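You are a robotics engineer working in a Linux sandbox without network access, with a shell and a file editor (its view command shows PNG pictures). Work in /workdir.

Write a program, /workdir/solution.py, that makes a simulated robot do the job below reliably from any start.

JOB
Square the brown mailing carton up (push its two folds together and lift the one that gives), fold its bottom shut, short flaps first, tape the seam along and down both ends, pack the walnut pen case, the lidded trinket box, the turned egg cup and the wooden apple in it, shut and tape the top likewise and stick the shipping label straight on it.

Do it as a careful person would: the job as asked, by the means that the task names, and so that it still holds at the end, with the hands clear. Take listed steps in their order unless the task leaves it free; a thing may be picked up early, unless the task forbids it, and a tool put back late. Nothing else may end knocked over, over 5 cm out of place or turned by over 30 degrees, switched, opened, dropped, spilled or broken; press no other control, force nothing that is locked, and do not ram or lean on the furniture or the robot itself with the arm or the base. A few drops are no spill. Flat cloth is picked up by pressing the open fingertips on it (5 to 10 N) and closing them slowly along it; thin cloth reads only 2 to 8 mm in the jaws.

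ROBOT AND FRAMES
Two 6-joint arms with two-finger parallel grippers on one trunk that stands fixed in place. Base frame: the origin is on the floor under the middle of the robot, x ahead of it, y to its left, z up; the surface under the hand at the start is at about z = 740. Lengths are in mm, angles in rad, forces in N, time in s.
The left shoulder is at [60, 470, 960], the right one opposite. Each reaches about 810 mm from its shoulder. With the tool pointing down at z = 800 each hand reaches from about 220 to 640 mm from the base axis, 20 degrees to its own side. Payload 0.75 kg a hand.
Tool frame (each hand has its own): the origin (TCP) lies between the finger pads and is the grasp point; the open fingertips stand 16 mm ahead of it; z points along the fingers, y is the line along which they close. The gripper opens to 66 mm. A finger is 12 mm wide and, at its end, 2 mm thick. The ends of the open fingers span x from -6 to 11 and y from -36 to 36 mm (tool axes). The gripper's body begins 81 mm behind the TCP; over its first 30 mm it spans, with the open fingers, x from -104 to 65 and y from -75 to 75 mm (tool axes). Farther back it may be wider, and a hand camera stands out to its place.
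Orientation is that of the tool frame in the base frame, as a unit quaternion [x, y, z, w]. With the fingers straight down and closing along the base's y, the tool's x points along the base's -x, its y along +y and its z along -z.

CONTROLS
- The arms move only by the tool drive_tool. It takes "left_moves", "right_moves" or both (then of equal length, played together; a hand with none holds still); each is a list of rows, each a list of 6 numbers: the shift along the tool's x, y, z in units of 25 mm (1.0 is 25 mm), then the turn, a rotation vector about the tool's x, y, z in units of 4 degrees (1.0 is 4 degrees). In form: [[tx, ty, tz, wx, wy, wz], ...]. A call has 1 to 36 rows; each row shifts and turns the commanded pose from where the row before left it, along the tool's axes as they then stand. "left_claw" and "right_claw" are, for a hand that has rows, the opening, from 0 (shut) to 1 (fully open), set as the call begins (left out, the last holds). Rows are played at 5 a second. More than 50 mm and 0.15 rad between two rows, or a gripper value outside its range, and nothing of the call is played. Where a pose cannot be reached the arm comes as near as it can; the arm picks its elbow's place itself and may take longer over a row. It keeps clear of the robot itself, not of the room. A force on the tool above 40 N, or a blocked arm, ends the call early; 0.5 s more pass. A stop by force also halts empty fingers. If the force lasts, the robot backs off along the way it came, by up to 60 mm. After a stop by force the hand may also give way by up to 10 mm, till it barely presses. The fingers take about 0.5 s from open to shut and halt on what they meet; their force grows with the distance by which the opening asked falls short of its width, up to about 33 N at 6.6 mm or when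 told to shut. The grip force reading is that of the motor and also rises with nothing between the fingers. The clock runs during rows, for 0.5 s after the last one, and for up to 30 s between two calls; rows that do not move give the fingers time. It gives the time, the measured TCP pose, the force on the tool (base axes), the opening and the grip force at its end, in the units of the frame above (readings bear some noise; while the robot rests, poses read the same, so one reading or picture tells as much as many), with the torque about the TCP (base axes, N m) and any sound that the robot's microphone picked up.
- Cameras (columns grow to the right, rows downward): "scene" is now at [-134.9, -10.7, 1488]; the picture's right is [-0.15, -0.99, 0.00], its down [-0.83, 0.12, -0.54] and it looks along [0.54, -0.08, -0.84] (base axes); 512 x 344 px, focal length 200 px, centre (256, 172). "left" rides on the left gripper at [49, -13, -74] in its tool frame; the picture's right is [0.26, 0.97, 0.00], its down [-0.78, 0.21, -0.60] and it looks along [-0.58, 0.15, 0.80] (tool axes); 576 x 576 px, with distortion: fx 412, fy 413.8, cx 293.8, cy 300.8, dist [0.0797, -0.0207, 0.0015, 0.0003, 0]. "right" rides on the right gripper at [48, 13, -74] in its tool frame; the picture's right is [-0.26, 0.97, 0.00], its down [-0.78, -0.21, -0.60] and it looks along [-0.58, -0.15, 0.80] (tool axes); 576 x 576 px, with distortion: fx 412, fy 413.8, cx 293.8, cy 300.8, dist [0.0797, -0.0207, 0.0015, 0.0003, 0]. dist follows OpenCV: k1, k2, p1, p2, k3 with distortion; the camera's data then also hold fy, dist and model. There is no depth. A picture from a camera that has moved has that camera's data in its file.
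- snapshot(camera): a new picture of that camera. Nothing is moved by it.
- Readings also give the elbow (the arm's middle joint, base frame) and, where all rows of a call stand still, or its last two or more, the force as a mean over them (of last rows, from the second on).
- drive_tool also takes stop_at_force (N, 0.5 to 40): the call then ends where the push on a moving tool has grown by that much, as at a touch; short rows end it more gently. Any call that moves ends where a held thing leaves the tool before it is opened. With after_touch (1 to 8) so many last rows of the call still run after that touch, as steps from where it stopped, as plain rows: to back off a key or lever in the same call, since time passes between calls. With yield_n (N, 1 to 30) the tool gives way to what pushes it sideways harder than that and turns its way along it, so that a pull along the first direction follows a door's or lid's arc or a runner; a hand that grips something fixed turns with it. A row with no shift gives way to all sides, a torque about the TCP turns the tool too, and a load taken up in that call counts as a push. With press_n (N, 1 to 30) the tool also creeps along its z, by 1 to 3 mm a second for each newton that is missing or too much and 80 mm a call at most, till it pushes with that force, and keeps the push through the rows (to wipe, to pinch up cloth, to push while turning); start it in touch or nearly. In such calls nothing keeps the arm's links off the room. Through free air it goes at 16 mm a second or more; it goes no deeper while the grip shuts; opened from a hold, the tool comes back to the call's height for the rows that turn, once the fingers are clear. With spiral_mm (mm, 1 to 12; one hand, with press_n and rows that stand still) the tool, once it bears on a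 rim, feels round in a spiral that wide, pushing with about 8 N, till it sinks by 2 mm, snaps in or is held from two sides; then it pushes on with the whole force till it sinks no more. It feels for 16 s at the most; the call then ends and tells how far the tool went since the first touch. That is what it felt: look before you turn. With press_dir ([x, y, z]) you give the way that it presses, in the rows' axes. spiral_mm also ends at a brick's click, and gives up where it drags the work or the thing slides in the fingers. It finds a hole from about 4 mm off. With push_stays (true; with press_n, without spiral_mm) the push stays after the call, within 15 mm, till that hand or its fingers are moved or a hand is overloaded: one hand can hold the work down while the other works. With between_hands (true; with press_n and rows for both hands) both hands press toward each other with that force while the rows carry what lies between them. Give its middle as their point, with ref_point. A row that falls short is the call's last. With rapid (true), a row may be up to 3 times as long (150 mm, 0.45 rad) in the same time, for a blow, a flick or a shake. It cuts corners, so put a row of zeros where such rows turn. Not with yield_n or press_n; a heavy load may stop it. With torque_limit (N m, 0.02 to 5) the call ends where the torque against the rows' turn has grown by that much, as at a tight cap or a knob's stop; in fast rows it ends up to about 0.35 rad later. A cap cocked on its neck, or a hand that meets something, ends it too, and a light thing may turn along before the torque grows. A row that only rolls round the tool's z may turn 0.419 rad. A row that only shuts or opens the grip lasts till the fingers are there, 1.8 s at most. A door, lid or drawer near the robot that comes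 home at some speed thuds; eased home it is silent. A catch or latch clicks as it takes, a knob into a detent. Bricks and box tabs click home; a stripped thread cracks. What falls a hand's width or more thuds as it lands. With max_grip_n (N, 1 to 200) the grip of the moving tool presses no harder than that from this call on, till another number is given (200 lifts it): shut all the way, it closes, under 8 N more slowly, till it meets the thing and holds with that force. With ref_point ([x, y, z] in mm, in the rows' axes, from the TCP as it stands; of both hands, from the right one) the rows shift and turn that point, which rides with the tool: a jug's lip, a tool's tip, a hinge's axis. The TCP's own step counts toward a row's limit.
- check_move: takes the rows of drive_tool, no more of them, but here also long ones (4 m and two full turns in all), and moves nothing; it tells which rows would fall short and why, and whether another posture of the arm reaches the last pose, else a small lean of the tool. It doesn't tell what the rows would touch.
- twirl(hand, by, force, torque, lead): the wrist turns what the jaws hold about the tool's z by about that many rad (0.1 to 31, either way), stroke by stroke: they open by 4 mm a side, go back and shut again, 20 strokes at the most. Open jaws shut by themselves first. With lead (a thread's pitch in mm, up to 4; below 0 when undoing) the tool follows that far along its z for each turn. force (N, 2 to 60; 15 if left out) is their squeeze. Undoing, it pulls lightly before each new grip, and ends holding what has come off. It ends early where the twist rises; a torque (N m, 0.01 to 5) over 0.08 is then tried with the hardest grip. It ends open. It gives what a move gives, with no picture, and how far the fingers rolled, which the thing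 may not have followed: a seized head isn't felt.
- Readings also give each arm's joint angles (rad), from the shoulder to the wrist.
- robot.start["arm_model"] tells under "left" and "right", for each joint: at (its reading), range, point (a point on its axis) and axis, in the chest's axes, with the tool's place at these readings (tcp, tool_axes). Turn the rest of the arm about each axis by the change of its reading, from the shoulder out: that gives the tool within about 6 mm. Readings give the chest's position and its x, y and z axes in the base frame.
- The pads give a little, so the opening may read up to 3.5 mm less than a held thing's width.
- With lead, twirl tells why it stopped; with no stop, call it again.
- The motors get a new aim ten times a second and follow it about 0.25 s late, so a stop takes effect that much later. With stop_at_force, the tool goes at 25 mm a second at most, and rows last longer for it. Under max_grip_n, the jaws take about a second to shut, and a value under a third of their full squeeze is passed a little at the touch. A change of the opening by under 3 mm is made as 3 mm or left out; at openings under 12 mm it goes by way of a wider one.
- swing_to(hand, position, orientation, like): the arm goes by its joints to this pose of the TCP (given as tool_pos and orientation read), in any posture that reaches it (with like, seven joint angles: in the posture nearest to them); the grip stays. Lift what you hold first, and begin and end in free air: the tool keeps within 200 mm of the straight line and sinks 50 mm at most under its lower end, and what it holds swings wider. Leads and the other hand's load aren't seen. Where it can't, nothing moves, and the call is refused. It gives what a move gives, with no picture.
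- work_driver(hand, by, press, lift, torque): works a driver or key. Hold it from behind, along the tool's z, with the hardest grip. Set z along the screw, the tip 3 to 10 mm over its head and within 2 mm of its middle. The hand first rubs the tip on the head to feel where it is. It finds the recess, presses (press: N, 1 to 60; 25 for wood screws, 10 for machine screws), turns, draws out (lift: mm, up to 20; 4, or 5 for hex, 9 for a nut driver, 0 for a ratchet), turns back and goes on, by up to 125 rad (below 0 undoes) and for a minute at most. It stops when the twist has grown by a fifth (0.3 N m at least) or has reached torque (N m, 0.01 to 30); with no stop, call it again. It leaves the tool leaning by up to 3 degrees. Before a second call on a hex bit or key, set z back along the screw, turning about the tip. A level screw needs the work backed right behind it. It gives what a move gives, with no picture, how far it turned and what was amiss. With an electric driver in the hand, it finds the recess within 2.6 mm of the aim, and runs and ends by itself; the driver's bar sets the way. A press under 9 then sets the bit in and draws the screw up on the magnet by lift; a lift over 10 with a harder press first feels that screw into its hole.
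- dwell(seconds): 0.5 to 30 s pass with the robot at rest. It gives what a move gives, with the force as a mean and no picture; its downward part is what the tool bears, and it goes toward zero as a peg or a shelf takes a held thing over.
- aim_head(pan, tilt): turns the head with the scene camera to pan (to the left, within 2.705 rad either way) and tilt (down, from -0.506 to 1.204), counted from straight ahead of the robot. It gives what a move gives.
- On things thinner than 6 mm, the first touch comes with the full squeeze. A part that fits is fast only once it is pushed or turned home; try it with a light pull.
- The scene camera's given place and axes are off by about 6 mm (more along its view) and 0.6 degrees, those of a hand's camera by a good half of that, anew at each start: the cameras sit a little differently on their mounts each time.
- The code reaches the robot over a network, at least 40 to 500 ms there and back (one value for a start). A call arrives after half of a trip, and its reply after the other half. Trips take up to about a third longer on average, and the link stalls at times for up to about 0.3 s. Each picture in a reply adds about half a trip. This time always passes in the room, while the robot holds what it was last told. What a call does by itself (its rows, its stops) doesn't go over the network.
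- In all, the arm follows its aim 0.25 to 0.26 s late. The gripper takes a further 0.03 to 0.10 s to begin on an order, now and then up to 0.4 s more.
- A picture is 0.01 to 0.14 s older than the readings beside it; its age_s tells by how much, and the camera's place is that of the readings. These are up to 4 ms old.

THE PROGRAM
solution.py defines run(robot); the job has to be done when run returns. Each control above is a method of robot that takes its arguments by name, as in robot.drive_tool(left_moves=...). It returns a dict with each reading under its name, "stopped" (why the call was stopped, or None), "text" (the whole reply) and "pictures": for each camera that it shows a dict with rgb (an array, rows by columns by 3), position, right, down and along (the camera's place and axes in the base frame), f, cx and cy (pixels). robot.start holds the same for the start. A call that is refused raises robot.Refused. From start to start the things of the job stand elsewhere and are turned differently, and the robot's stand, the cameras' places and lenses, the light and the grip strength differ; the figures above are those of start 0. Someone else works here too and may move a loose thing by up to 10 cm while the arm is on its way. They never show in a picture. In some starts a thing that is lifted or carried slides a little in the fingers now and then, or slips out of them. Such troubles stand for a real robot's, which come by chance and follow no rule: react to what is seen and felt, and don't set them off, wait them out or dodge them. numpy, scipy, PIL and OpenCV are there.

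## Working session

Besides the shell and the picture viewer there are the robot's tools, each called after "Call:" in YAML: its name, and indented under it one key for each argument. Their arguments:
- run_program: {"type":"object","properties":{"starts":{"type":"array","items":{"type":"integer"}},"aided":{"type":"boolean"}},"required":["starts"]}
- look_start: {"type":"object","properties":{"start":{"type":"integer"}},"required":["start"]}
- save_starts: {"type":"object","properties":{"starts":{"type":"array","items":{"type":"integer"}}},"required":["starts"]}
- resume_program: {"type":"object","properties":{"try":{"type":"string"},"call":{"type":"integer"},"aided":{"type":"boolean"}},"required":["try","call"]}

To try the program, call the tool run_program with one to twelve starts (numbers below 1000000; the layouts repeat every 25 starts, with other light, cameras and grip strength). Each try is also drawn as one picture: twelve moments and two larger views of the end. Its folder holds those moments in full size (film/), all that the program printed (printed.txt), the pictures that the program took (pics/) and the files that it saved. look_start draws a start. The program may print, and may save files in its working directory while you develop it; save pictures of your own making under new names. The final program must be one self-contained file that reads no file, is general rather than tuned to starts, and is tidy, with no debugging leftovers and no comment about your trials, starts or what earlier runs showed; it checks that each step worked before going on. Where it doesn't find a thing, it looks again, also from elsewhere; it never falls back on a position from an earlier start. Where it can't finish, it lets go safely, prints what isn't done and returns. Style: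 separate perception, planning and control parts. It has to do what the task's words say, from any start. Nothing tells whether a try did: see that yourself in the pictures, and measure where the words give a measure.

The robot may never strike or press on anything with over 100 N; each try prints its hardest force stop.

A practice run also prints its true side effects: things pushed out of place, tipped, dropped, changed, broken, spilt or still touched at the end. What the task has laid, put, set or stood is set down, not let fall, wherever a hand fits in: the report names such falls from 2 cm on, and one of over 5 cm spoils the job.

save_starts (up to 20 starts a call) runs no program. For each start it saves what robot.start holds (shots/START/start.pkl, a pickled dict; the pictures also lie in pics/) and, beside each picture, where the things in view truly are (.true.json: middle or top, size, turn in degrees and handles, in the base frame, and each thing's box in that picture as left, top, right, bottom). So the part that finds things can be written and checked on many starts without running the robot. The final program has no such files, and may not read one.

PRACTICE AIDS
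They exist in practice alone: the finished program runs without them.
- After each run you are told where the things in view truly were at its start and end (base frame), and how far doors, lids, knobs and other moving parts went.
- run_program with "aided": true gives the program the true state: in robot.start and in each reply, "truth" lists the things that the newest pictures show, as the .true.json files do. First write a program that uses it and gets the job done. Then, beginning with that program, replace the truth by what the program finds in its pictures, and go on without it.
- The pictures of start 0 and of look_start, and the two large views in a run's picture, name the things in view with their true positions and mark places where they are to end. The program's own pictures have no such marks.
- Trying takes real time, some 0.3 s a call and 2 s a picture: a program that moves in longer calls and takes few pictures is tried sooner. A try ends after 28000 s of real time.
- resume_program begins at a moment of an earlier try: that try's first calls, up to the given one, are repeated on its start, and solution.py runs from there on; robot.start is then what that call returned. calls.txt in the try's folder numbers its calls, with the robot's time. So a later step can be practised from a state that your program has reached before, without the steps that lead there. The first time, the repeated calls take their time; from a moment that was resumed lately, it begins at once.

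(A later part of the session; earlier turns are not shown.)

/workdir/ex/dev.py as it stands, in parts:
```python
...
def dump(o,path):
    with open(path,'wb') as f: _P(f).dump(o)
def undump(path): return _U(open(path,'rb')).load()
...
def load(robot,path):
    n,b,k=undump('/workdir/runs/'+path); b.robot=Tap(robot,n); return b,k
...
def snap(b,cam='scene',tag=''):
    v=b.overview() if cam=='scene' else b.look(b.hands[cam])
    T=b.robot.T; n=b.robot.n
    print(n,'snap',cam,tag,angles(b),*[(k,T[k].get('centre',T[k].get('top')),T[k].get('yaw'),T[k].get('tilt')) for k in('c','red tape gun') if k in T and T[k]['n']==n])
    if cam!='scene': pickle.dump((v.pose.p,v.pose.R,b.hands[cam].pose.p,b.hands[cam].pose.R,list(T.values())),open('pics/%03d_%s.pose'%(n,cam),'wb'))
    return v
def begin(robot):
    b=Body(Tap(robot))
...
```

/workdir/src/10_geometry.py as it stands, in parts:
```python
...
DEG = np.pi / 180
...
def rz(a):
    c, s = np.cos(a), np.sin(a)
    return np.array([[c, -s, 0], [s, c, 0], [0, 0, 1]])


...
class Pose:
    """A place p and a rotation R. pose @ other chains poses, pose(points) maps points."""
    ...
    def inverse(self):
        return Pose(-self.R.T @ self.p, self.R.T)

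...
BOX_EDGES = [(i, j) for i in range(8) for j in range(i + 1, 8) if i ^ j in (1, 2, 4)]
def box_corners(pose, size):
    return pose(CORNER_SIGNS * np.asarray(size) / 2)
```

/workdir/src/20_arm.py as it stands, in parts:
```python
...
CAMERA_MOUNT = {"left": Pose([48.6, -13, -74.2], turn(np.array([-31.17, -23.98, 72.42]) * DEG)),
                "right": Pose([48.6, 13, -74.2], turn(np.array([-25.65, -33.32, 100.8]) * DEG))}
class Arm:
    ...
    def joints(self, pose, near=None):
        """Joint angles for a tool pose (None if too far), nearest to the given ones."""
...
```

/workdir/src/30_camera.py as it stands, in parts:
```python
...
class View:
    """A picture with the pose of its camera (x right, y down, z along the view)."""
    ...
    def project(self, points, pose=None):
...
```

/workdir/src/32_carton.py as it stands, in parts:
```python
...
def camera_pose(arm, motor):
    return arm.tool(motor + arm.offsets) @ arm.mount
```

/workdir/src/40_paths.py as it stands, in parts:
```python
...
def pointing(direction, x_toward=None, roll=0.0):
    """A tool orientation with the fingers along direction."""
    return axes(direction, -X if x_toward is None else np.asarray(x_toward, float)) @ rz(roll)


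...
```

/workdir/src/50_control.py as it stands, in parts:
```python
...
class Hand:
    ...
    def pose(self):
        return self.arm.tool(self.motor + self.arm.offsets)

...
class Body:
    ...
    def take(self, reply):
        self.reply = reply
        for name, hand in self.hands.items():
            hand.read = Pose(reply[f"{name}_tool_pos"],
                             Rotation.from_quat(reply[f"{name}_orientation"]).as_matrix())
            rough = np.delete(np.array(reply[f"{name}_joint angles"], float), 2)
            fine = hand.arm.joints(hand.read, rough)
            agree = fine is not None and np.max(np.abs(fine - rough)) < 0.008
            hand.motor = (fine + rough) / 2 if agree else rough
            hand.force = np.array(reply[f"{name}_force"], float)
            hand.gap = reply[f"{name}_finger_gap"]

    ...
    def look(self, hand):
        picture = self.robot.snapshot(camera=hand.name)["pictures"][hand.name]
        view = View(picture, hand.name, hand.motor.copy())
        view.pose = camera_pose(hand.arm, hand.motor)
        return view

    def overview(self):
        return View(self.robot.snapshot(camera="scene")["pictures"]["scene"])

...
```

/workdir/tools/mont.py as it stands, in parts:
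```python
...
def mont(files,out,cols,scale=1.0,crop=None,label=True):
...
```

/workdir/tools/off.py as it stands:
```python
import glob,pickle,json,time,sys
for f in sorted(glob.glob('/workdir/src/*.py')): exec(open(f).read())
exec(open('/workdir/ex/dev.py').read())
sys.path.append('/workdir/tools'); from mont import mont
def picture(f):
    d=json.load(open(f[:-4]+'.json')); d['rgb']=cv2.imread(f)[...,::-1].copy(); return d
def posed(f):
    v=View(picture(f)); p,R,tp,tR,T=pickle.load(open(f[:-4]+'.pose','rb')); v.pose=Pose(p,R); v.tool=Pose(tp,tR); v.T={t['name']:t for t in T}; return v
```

View /workdir/tmp/m.png

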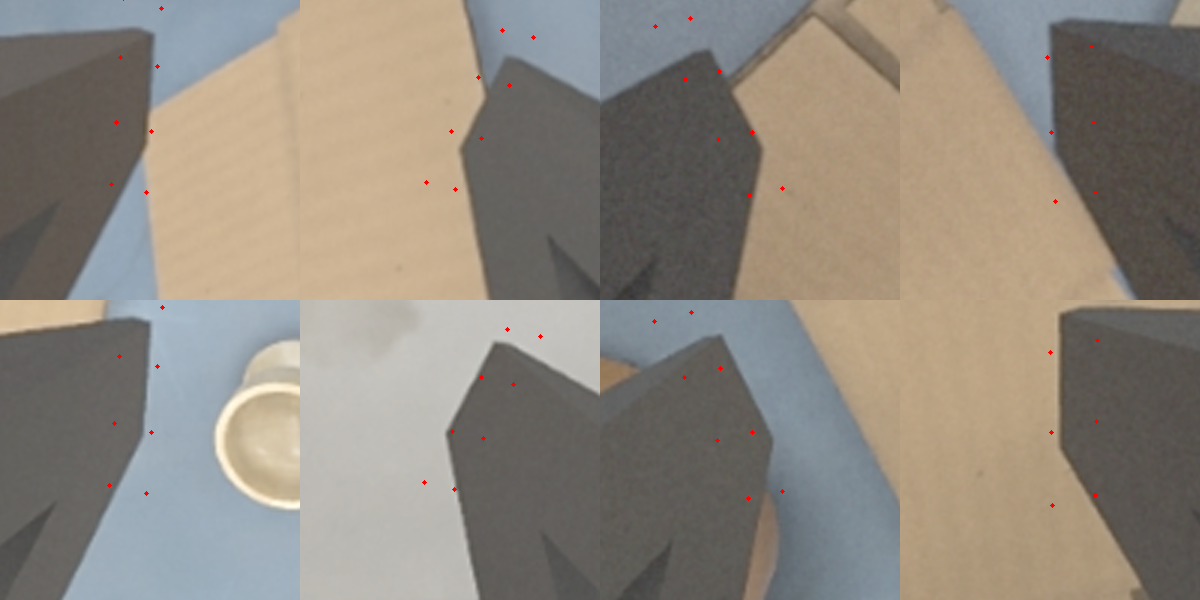

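```bash
cd /workdir; rm tmp/m.png; python3 - <<'E'
s=open('ex/dev.py').read()
a=s.index("    if cam!='scene': pickle.dump"); b=s.index("    return v\ndef begin")
s=s[:a]+'''    keep(b,v,cam,tag)
'''+s[b:]+'''
def keep(b,v,cam,tag=''):
    os.makedirs('v',exist_ok=True); n=b.robot.n; cv2.imwrite('v/%03d_%s.png'%(n,cam),v.rgb[...,::-1])
    dump(dict(position=v.pose.p,right=v.pose.R[:,0],down=v.pose.R[:,1],along=v.pose.R[:,2],f=v.focal[0],fy=v.focal[1],cx=v.centre[0]+.5,cy=v.centre[1]+.5,dist=v.dist,hand=v.hand,motor=v.motor,tools={k:h.pose for k,h in b.hands.items()},gaps={k:h.gap for k,h in b.hands.items()},T=b.robot.T,n=n,tag=tag),'v/%03d_%s.pkl'%(n,cam))
'''
open('ex/dev.py','w').write(s)
s=open('tools/off.py').read()
s+='''
def vload(f):
    d=undump(f[:-4]+'.pkl'); d['rgb']=cv2.imread(f)[...,::-1].copy(); v=View(d,d['hand'],d['motor']); v.info=d; v.tools=d['tools']; v.T=d['T']; return v
def bright(v,g=0.7): return (255*(v.rgb[...,::-1]/255.)**g).astype(np.uint8).copy()
def drawbox(im,v,B,c=(0,0,255),k=1):
    for i,j in BOX_EDGES:
        U=v.project(np.linspace(B[i],B[j],8))*k+(k-1)/2; cv2.polylines(im,[np.round(U*4).astype(np.int32)],False,c,1,cv2.LINE_AA,2)
'''
open('tools/off.py','w').write(s)
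s=open('src/50_control.py').read()
s=s.replace("hand.motor = (fine + rough) / 2 if agree else rough","hand.motor = fine if agree else rough")
s=s.replace('''        view = View(picture, hand.name, hand.motor.copy())
        view.pose = camera_pose(hand.arm, hand.motor)
''','''        view = View(picture, hand.name, hand.motor.copy())
        motor = hand.arm.joints(view.pose @ CAMERA_MOUNT[hand.name].inverse(), hand.motor)
        if motor is not None and np.max(np.abs(motor - hand.motor)) < 0.03:
            view.motor = motor
        view.pose = camera_pose(hand.arm, view.motor)
''')
open('src/50_control.py','w').write(s)
E
cat > tmp/d.py <<'E'
exec(open('tools/off.py').read())
ims=[]
F=sorted(glob.glob('runs/010_start4/pics/*_left.png'))[-5:]; G=sorted(glob.glob('runs/010_start4/pics/*_left.pose'))[-5:]
for k,(f,g) in enumerate(zip(F,G)):
    v=View(picture(f)); p,R,*_=pickle.load(open(g,'rb')); v.pose=Pose(p,R); im=bright(v,.55)
    if k<3:
        T=Pose([400,-150,950],rz([0,90,-90][k]*DEG)@pointing(-Z))
        drawbox(im,v,box_corners(T@Pose([(-104+65)/2,0,-96]),[169,150,30]))
        for a,c in((X,(0,0,255)),(Y,(0,255,0))): cv2.line(im,tuple(v.project(T.p).astype(int)),tuple(v.project(T(a*30)).astype(int)),c,1)
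    ims.append(im)
mont(ims,'tmp/m.png',3,0.9)
E
python3 tmp/d.py
```

```text
(no output)
```

View /workdir/tmp/m.png

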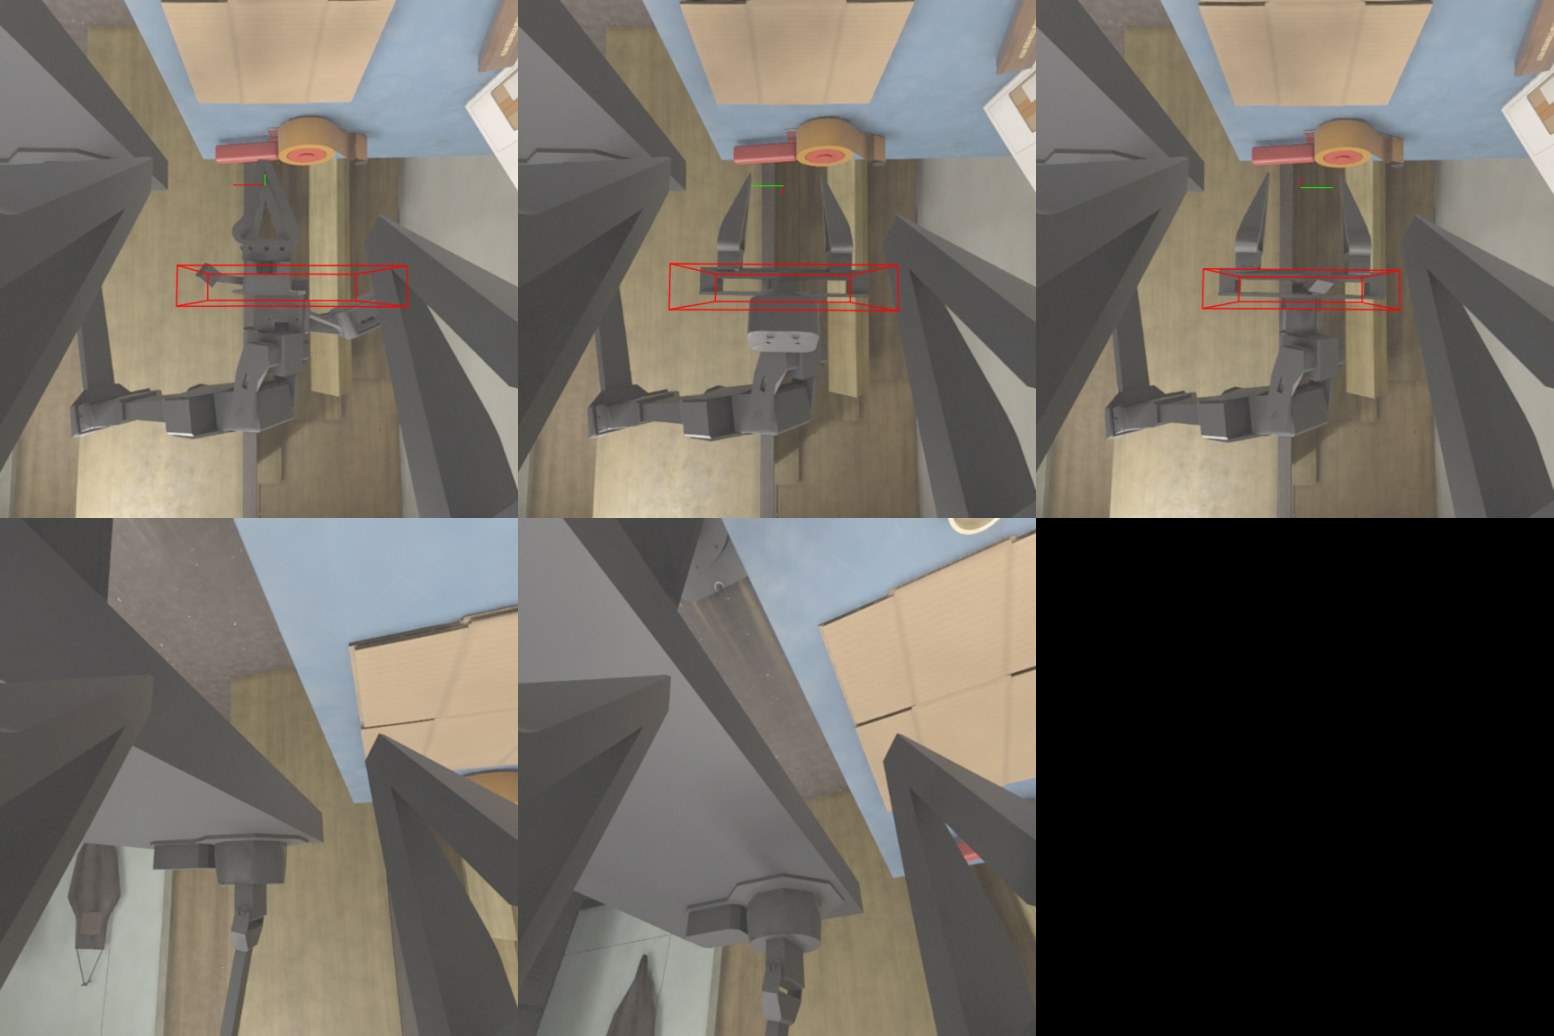

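```bash
cd /workdir && ls && wc -l src/*.py ex/*.py tools/*
```

```text
__pycache__
ex
pics
runs
shots
solution.py
src
start0
tmp
tools
  117 src/10_geometry.py
   98 src/20_arm.py
  143 src/30_camera.py
  115 src/32_carton.py
   90 src/40_paths.py
  142 src/50_control.py
   63 ex/dev.py
   28 ex/e1.py
   41 ex/e2.py
   23 ex/e3.py
   12 ex/e4.py
   49 ex/kin.py
   51 ex/lib0.py
   74 ex/vis.py
    5 tools/build.sh
   48 tools/mock.py
   16 tools/mont.py
   15 tools/off.py
 1130 total
```

```bash
cd /workdir && cat src/10_geometry.py src/20_arm.py src/30_camera.py
```

```text
"""Sets up a flat mailing carton, packs it, tapes it and labels it with two light arms.

Parts, in this order: geometry, arm model, perception, planning, control, the job.
Lengths are in mm and angles in rad unless a name says degrees.
"""
import itertools

import cv2
import numpy as np
from scipy.optimize import least_squares
from scipy.spatial.transform import Rotation

# ======================================================================================
# Geometry
# ======================================================================================

X, Y, Z = np.eye(3)
TABLE = 740.0
DEG = np.pi / 180


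class Failed(Exception):
    """A step could not be done, or its check did not pass."""


def unit(v):
    v = np.asarray(v, float)
    return v / np.linalg.norm(v)


def rx(a):
    c, s = np.cos(a), np.sin(a)
    return np.array([[1, 0, 0], [0, c, -s], [0, s, c]])


def ry(a):
    c, s = np.cos(a), np.sin(a)
    return np.array([[c, 0, s], [0, 1, 0], [-s, 0, c]])


def rz(a):
    c, s = np.cos(a), np.sin(a)
    return np.array([[c, -s, 0], [s, c, 0], [0, 0, 1]])


def turn(vector):
    return cv2.Rodrigues(np.asarray(vector, float))[0]


def turn_vector(matrix):
    return Rotation.from_matrix(matrix).as_rotvec()


def wrap(angle, period=2 * np.pi):
    return (angle + period / 2) % period - period / 2


def axes(z, x):
    """The rotation whose z axis is z and whose x axis is as near to x as can be."""
    z = unit(z)
    x = unit(x - z * np.dot(x, z))
    return np.column_stack([x, np.cross(z, x), z])


class Pose:
    """A place p and a rotation R. pose @ other chains poses, pose(points) maps points."""

    def __init__(self, p=(0, 0, 0), R=np.eye(3)):
        self.p = np.array(p, float)
        self.R = np.array(R, float)

    def __matmul__(self, other):
        return Pose(self.p + self.R @ other.p, self.R @ other.R)

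    def __call__(self, points):
        return np.asarray(points, float) @ self.R.T + self.p

    def inverse(self):
        return Pose(-self.R.T @ self.p, self.R.T)

    def shifted(self, shift):
        return Pose(self.p + shift, self.R)

    def backed(self, distance):
        """The pose drawn back along its own z axis."""
        return self.shifted(-distance * self.R[:, 2])

    def turned(self, vector, about):
        R = turn(vector)
        return Pose(about + R @ (self.p - about), R @ self.R)

    def toward(self, other, share):
        return Pose(self.p + (other.p - self.p) * share,
                    self.R @ turn(turn_vector(self.R.T @ other.R) * share))

    def apart(self, other):
        """Distance and angle to another pose."""
        cosine = (np.sum(self.R * other.R) - 1) / 2
        return np.linalg.norm(other.p - self.p), np.arccos(np.clip(cosine, -1, 1))

    @property
    def yaw(self):
        return np.arctan2(self.R[1, 0], self.R[0, 0])


def on_table(x, y, yaw=0.0):
    return Pose([x, y, TABLE], rz(yaw))


CORNER_SIGNS = np.array(list(itertools.product((-1.0, 1.0), repeat=3)))
BOX_EDGES = [(i, j) for i in range(8) for j in range(i + 1, 8) if i ^ j in (1, 2, 4)]


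def box_corners(pose, size):
    return pose(CORNER_SIGNS * np.asarray(size) / 2)


# ======================================================================================
# Arm model
# ======================================================================================

HANDS = ("left", "right")
JOINT_RANGE = np.array([[-3.054, 3.054], [-1.815, 1.221], [0.035, 3.106],
                        [-3.054, 3.054], [-1.832, 2.199], [-3.054, 3.054]])
JOINT_STIFFNESS = np.array([80.0, 530.0, 450.0, 70.0, 120.0, 20.0])    # N m / rad
UPPER_ARM = np.array([60.0, 0.0, 300.0])
FOREARM = 300.0
WRIST_TO_TCP = 199.7
FINGERTIP = 16.0
FULL_GAP = 66.0
TOOL_AXES = ry(np.pi / 2)
CAMERA_MOUNT = {"left": Pose([48.6, -13, -74.2], turn(np.array([-31.17, -23.98, 72.42]) * DEG)),
                "right": Pose([48.6, 13, -74.2], turn(np.array([-25.65, -33.32, 100.8]) * DEG))}


class Arm:
    """Kinematics of one arm, with the errors of its joint readings and camera mount."""

    def __init__(self, name):
        self.name = name
        self.side = 1.0 if name == "right" else -1.0
        self.shoulder = np.array([60.0, -470.0 * self.side, 960.0])
        self.errors = np.zeros(12)    # six joint offsets, then the camera's shift and turn

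    @property
    def offsets(self):
        return self.errors[:6]

    @property
    def mount(self):
        nominal = CAMERA_MOUNT[self.name]
        return Pose(nominal.p + self.errors[6:9], turn(self.errors[9:]) @ nominal.R)

    def chain(self, q):
        """The tool's pose, and a point on and the direction of each joint's axis."""
        s = self.side
        waist = rz(s * q[0])
        elbow = self.shoulder + waist @ ry(q[1]) @ UPPER_ARM
        fore = waist @ ry(q[1] + q[2] - np.pi / 2)
        wrist = elbow + FOREARM * fore[:, 0]
        hand = fore @ rx(s * q[3]) @ ry(q[4])
        tool = Pose(wrist + WRIST_TO_TCP * hand[:, 0], hand @ rx(s * q[5]) @ TOOL_AXES)
        points = np.array([self.shoulder, self.shoulder, elbow, wrist, wrist, wrist])
        directions = np.array([s * Z, waist[:, 1], waist[:, 1], s * fore[:, 0], hand[:, 1],
                               s * hand[:, 0]])
        return tool, points, directions

    def tool(self, q):
        return self.chain(q)[0]

    def joints(self, pose, near=None):
        """Joint angles for a tool pose (None if too far), nearest to the given ones."""
        s = self.side
        wrist = pose.p - WRIST_TO_TCP * pose.R[:, 2] - self.shoulder
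        out, upper = np.hypot(wrist[0], wrist[1]), np.linalg.norm(UPPER_ARM)
        cosine = (wrist @ wrist - upper ** 2 - FOREARM ** 2) / (2 * upper * FOREARM)
        if abs(cosine) > 1:
            return None
        bend, crook = np.arccos(cosine), np.arctan2(UPPER_ARM[0], UPPER_ARM[2])
        waist = np.arctan2(wrist[1], wrist[0])
        lift = (np.arctan2(out, wrist[2]) - crook
                - np.arctan2(FOREARM * np.sin(bend), upper + FOREARM * cosine))
        M = (rz(waist) @ ry(lift + bend + crook - np.pi / 2)).T @ pose.R @ TOOL_AXES.T
        options = [np.array([s * waist, lift, bend + crook,
                             s * np.arctan2(k * M[1, 0], -k * M[2, 0]),
                             k * np.arccos(np.clip(M[0, 0], -1, 1)),
                             s * np.arctan2(k * M[0, 1], k * M[0, 2])]) for k in (1, -1)]
        if near is None:
            return options[0]
        return min(options, key=lambda q: np.abs(q - near)[3:].sum())

    def spare(self, q):
        """How far the joints are from their limits and from the stretched arm."""
        if q is None:
            return -1.0
        motor = q - self.offsets
        return min(np.min(motor - JOINT_RANGE[:, 0]), np.min(JOINT_RANGE[:, 1] - motor),
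                   (motor[2] - 0.35) / 2)

    def torques(self, q, force, point):
        """Joint torques (N m) that go with a force at a point."""
        _, points, directions = self.chain(q)
        return np.sum(np.cross(point - points, force) * directions, axis=1) / 1000

    def friction_lag(self, q, sense):
        """By how much the joints rest off their command after moving in the given sense."""
        tool, points, _ = self.chain(q)
        outward = rz(self.side * q[0])[:, 0]
        reach = (np.array([points[2], points[3], tool.p]) - self.shoulder) @ outward / 1000
        load = reach @ [8.3, 8.9, 3.6]
        middle = np.array([0, 0.07 * load, 0.0, 0, 0.1, 0])
        half = np.array([0.15, 0.25 + 0.08 * abs(load), 0.48, 0.25, 0.2, 0.15])
        return (middle - half * sense) * DEG


# ======================================================================================
# Perception: cameras and outlines
# ======================================================================================


class View:
    """A picture with the pose of its camera (x right, y down, z along the view)."""

    def __init__(self, picture, hand=None, motor=None):
        self.rgb = np.asarray(picture["rgb"])
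        self.hand, self.motor = hand, motor
        u, _, v = np.linalg.svd(np.column_stack([picture[k] for k in ("right", "down", "along")]))
        self.pose = Pose(picture["position"], u @ v)
        self.focal = np.array([picture["f"], picture.get("fy", picture["f"])], float)
        self.centre = np.array([picture["cx"], picture["cy"]]) - 0.5
        self.dist = np.array(picture.get("dist", np.zeros(5)), float)
        self.size = np.array(self.rgb.shape[1::-1])
        self.smooth = cv2.GaussianBlur(self.rgb.astype(np.float32), (0, 0), 0.7)
        total = self.smooth.sum(axis=2) + 20
        self.warmth = (self.smooth[..., 0] - self.smooth[..., 2]) / total

    def project(self, points, pose=None):
        pose = pose or self.pose
        local = (np.asarray(points, float) - pose.p) @ pose.R
        xy = np.clip(local[..., :2] / np.maximum(local[..., 2:], 1.0), -3, 3)
        x, y = xy[..., 0], xy[..., 1]
        k1, k2, p1, p2, _ = self.dist
        r = np.minimum(x * x + y * y, 2.0)
        gain = 1 + k1 * r + k2 * r * r
        bent = np.stack([x * gain + 2 * p1 * x * y + p2 * (r + 2 * x * x),
                         y * gain + p1 * (r + 2 * y * y) + 2 * p2 * x * y], axis=-1)
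        return bent * self.focal + self.centre

    def rays(self, pixels):
        pixels = np.asarray(pixels, float)
        flat = ((pixels - self.centre) / self.focal).reshape(-1, 1, 2)
        xy = cv2.undistortPoints(flat, np.eye(3), self.dist).reshape(pixels.shape)
        return np.concatenate([xy, np.ones_like(xy[..., :1])], axis=-1) @ self.pose.R.T

    def at_height(self, pixels, z):
        rays = self.rays(pixels)
        return self.pose.p + rays * ((z - self.pose.p[2]) / rays[..., 2:])

    def holds(self, pixels, margin=0):
        return np.all((pixels >= margin) & (pixels <= self.size - 1 - margin), axis=-1)

    def sample(self, image, pixels):
        pixels = np.asarray(pixels, np.float32)
        grid = pixels.reshape(-1, 1, 2) if pixels.ndim == 2 else pixels
        values = cv2.remap(image, grid, None, cv2.INTER_LINEAR, borderMode=cv2.BORDER_REPLICATE)
        return values[:, 0] if pixels.ndim == 2 else values

    def covered(self, solids):
        """The mask of the pixels that convex solids (arrays of points) cover."""
        mask = np.zeros(self.rgb.shape[:2], np.uint8)
        for points in solids:
            hull = cv2.convexHull(np.round(self.project(points) * 8).astype(np.int32))
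            cv2.fillConvexPoly(mask, hull, 1, shift=3)
        return mask


def edge_points(corners, count=5):
    shares = np.linspace(0, 1, count)[:, None]
    return np.concatenate([corners[i] + (corners[j] - corners[i]) * shares for i, j in BOX_EDGES])


class Outline:
    """Points on the outline of a set of boxes in one view, and where the picture has them."""

    def __init__(self, view, boxes, step=6.0):
        self.view = view
        rows = []
        for k, corners in enumerate(boxes):
            spans = corners[[4, 2, 1]] - corners[0]
            for i, j in BOX_EDGES:
                facing = [(CORNER_SIGNS[i, a] * spans[a]) @ (view.pose.p - corners[i]) > 0
                          for a in range(3) if CORNER_SIGNS[i, a] == CORNER_SIGNS[j, a]]
                count = int(np.linalg.norm(corners[j] - corners[i]) / step)
                if facing[0] != facing[1]:
                    rows += [(k, i, j, (n + 0.5) / count) for n in range(count)]
        self.rows = np.array(rows)
        box, first, second = self.rows[:, :3].astype(int).T
        points = self.points(boxes)
        self.pixels = view.project(points)
        along = view.project(points + (boxes[box, second] - boxes[box, first]) * 0.01) - self.pixels
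        normals = along[:, ::-1] * [1, -1] / (np.linalg.norm(along, axis=1)[:, None] + 1e-9)
        outward = self.pixels - view.project(boxes[box].mean(axis=1))
        self.normals = normals * np.sign(np.sum(outward * normals, axis=1))[:, None]
        mask = view.covered([edge_points(corners) for corners in boxes])
        free = view.holds(self.pixels, 4)
        for distance in (1.6, 4, 8):
            free &= view.sample(mask, np.round(self.pixels + distance * self.normals)) == 0
        self.keep(free)

    def keep(self, chosen):
        self.rows, self.pixels = self.rows[chosen], self.pixels[chosen]
        self.normals = self.normals[chosen]

    def points(self, boxes):
        box, first, second = self.rows[:, :3].astype(int).T
        share = self.rows[:, 3:]
        return boxes[box, first] * (1 - share) + boxes[box, second] * share

    def snap(self, reach):
        """Moves each point to the step from card to table within reach; drops those with none."""
        if len(self.rows):
            self.pixels, found = find_steps(self.view, self.view.warmth, self.pixels, self.normals,
                                            reach, 0.06, -0.04)
            self.keep(found)
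        return self

    def misses(self, boxes, camera=None):
        gap = self.view.project(self.points(boxes), camera) - self.pixels
        return np.sum(gap * self.normals, axis=1)


def find_steps(view, image, pixels, normals, reach, inside, outside):
    """Along each normal, the steepest fall from above inside to below outside."""
    steps = np.arange(-reach - 4, reach + 4.01, 0.5)
    values = view.sample(image, pixels[:, None] + steps[None, :, None] * normals[:, None])
    fall = values[:, 6:-10] - values[:, 10:-6]
    score = np.where((values[:, :-16] > inside) & (values[:, 16:] < outside), fall, 0)
    best, each = score.argmax(axis=1), np.arange(len(pixels))
    found = (score[each, best] > 0.3 * abs(inside - outside)) & (best > 0) & (best < fall.shape[1] - 1)
    best = np.clip(best, 1, fall.shape[1] - 2)
    before, at, after = (fall[each, best + k] for k in (-1, 0, 1))
    fine = np.clip(0.5 * (before - after) / np.minimum(before - 2 * at + after, -1e-6), -1, 1)
    return pixels + normals * (steps[8:-8][best] + 0.5 * fine)[:, None], found


def robust_fit(misses, start, spread, scale, centre=None, rounds=4):
    """Gauss-Newton fit that discounts misses beyond scale, with a prior of the given spread."""
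    x, spread = np.array(start, float), np.asarray(spread, float)
    centre = x.copy() if centre is None else centre
    for _ in range(rounds):
        r = misses(x)
        J = np.column_stack([(misses(x + 1e-3 * step) - r) * 1e3 for step in np.diag(spread)])
        weight = 1 / (1 + (r / scale) ** 2)
        information = J.T @ (J * weight[:, None]) + np.eye(len(x)) * 4
        x -= spread * np.linalg.solve(information, J.T @ (r * weight) + 4 * (x - centre) / spread)
    return x, 2 * spread * np.sqrt(np.diag(np.linalg.inv(information)))
```

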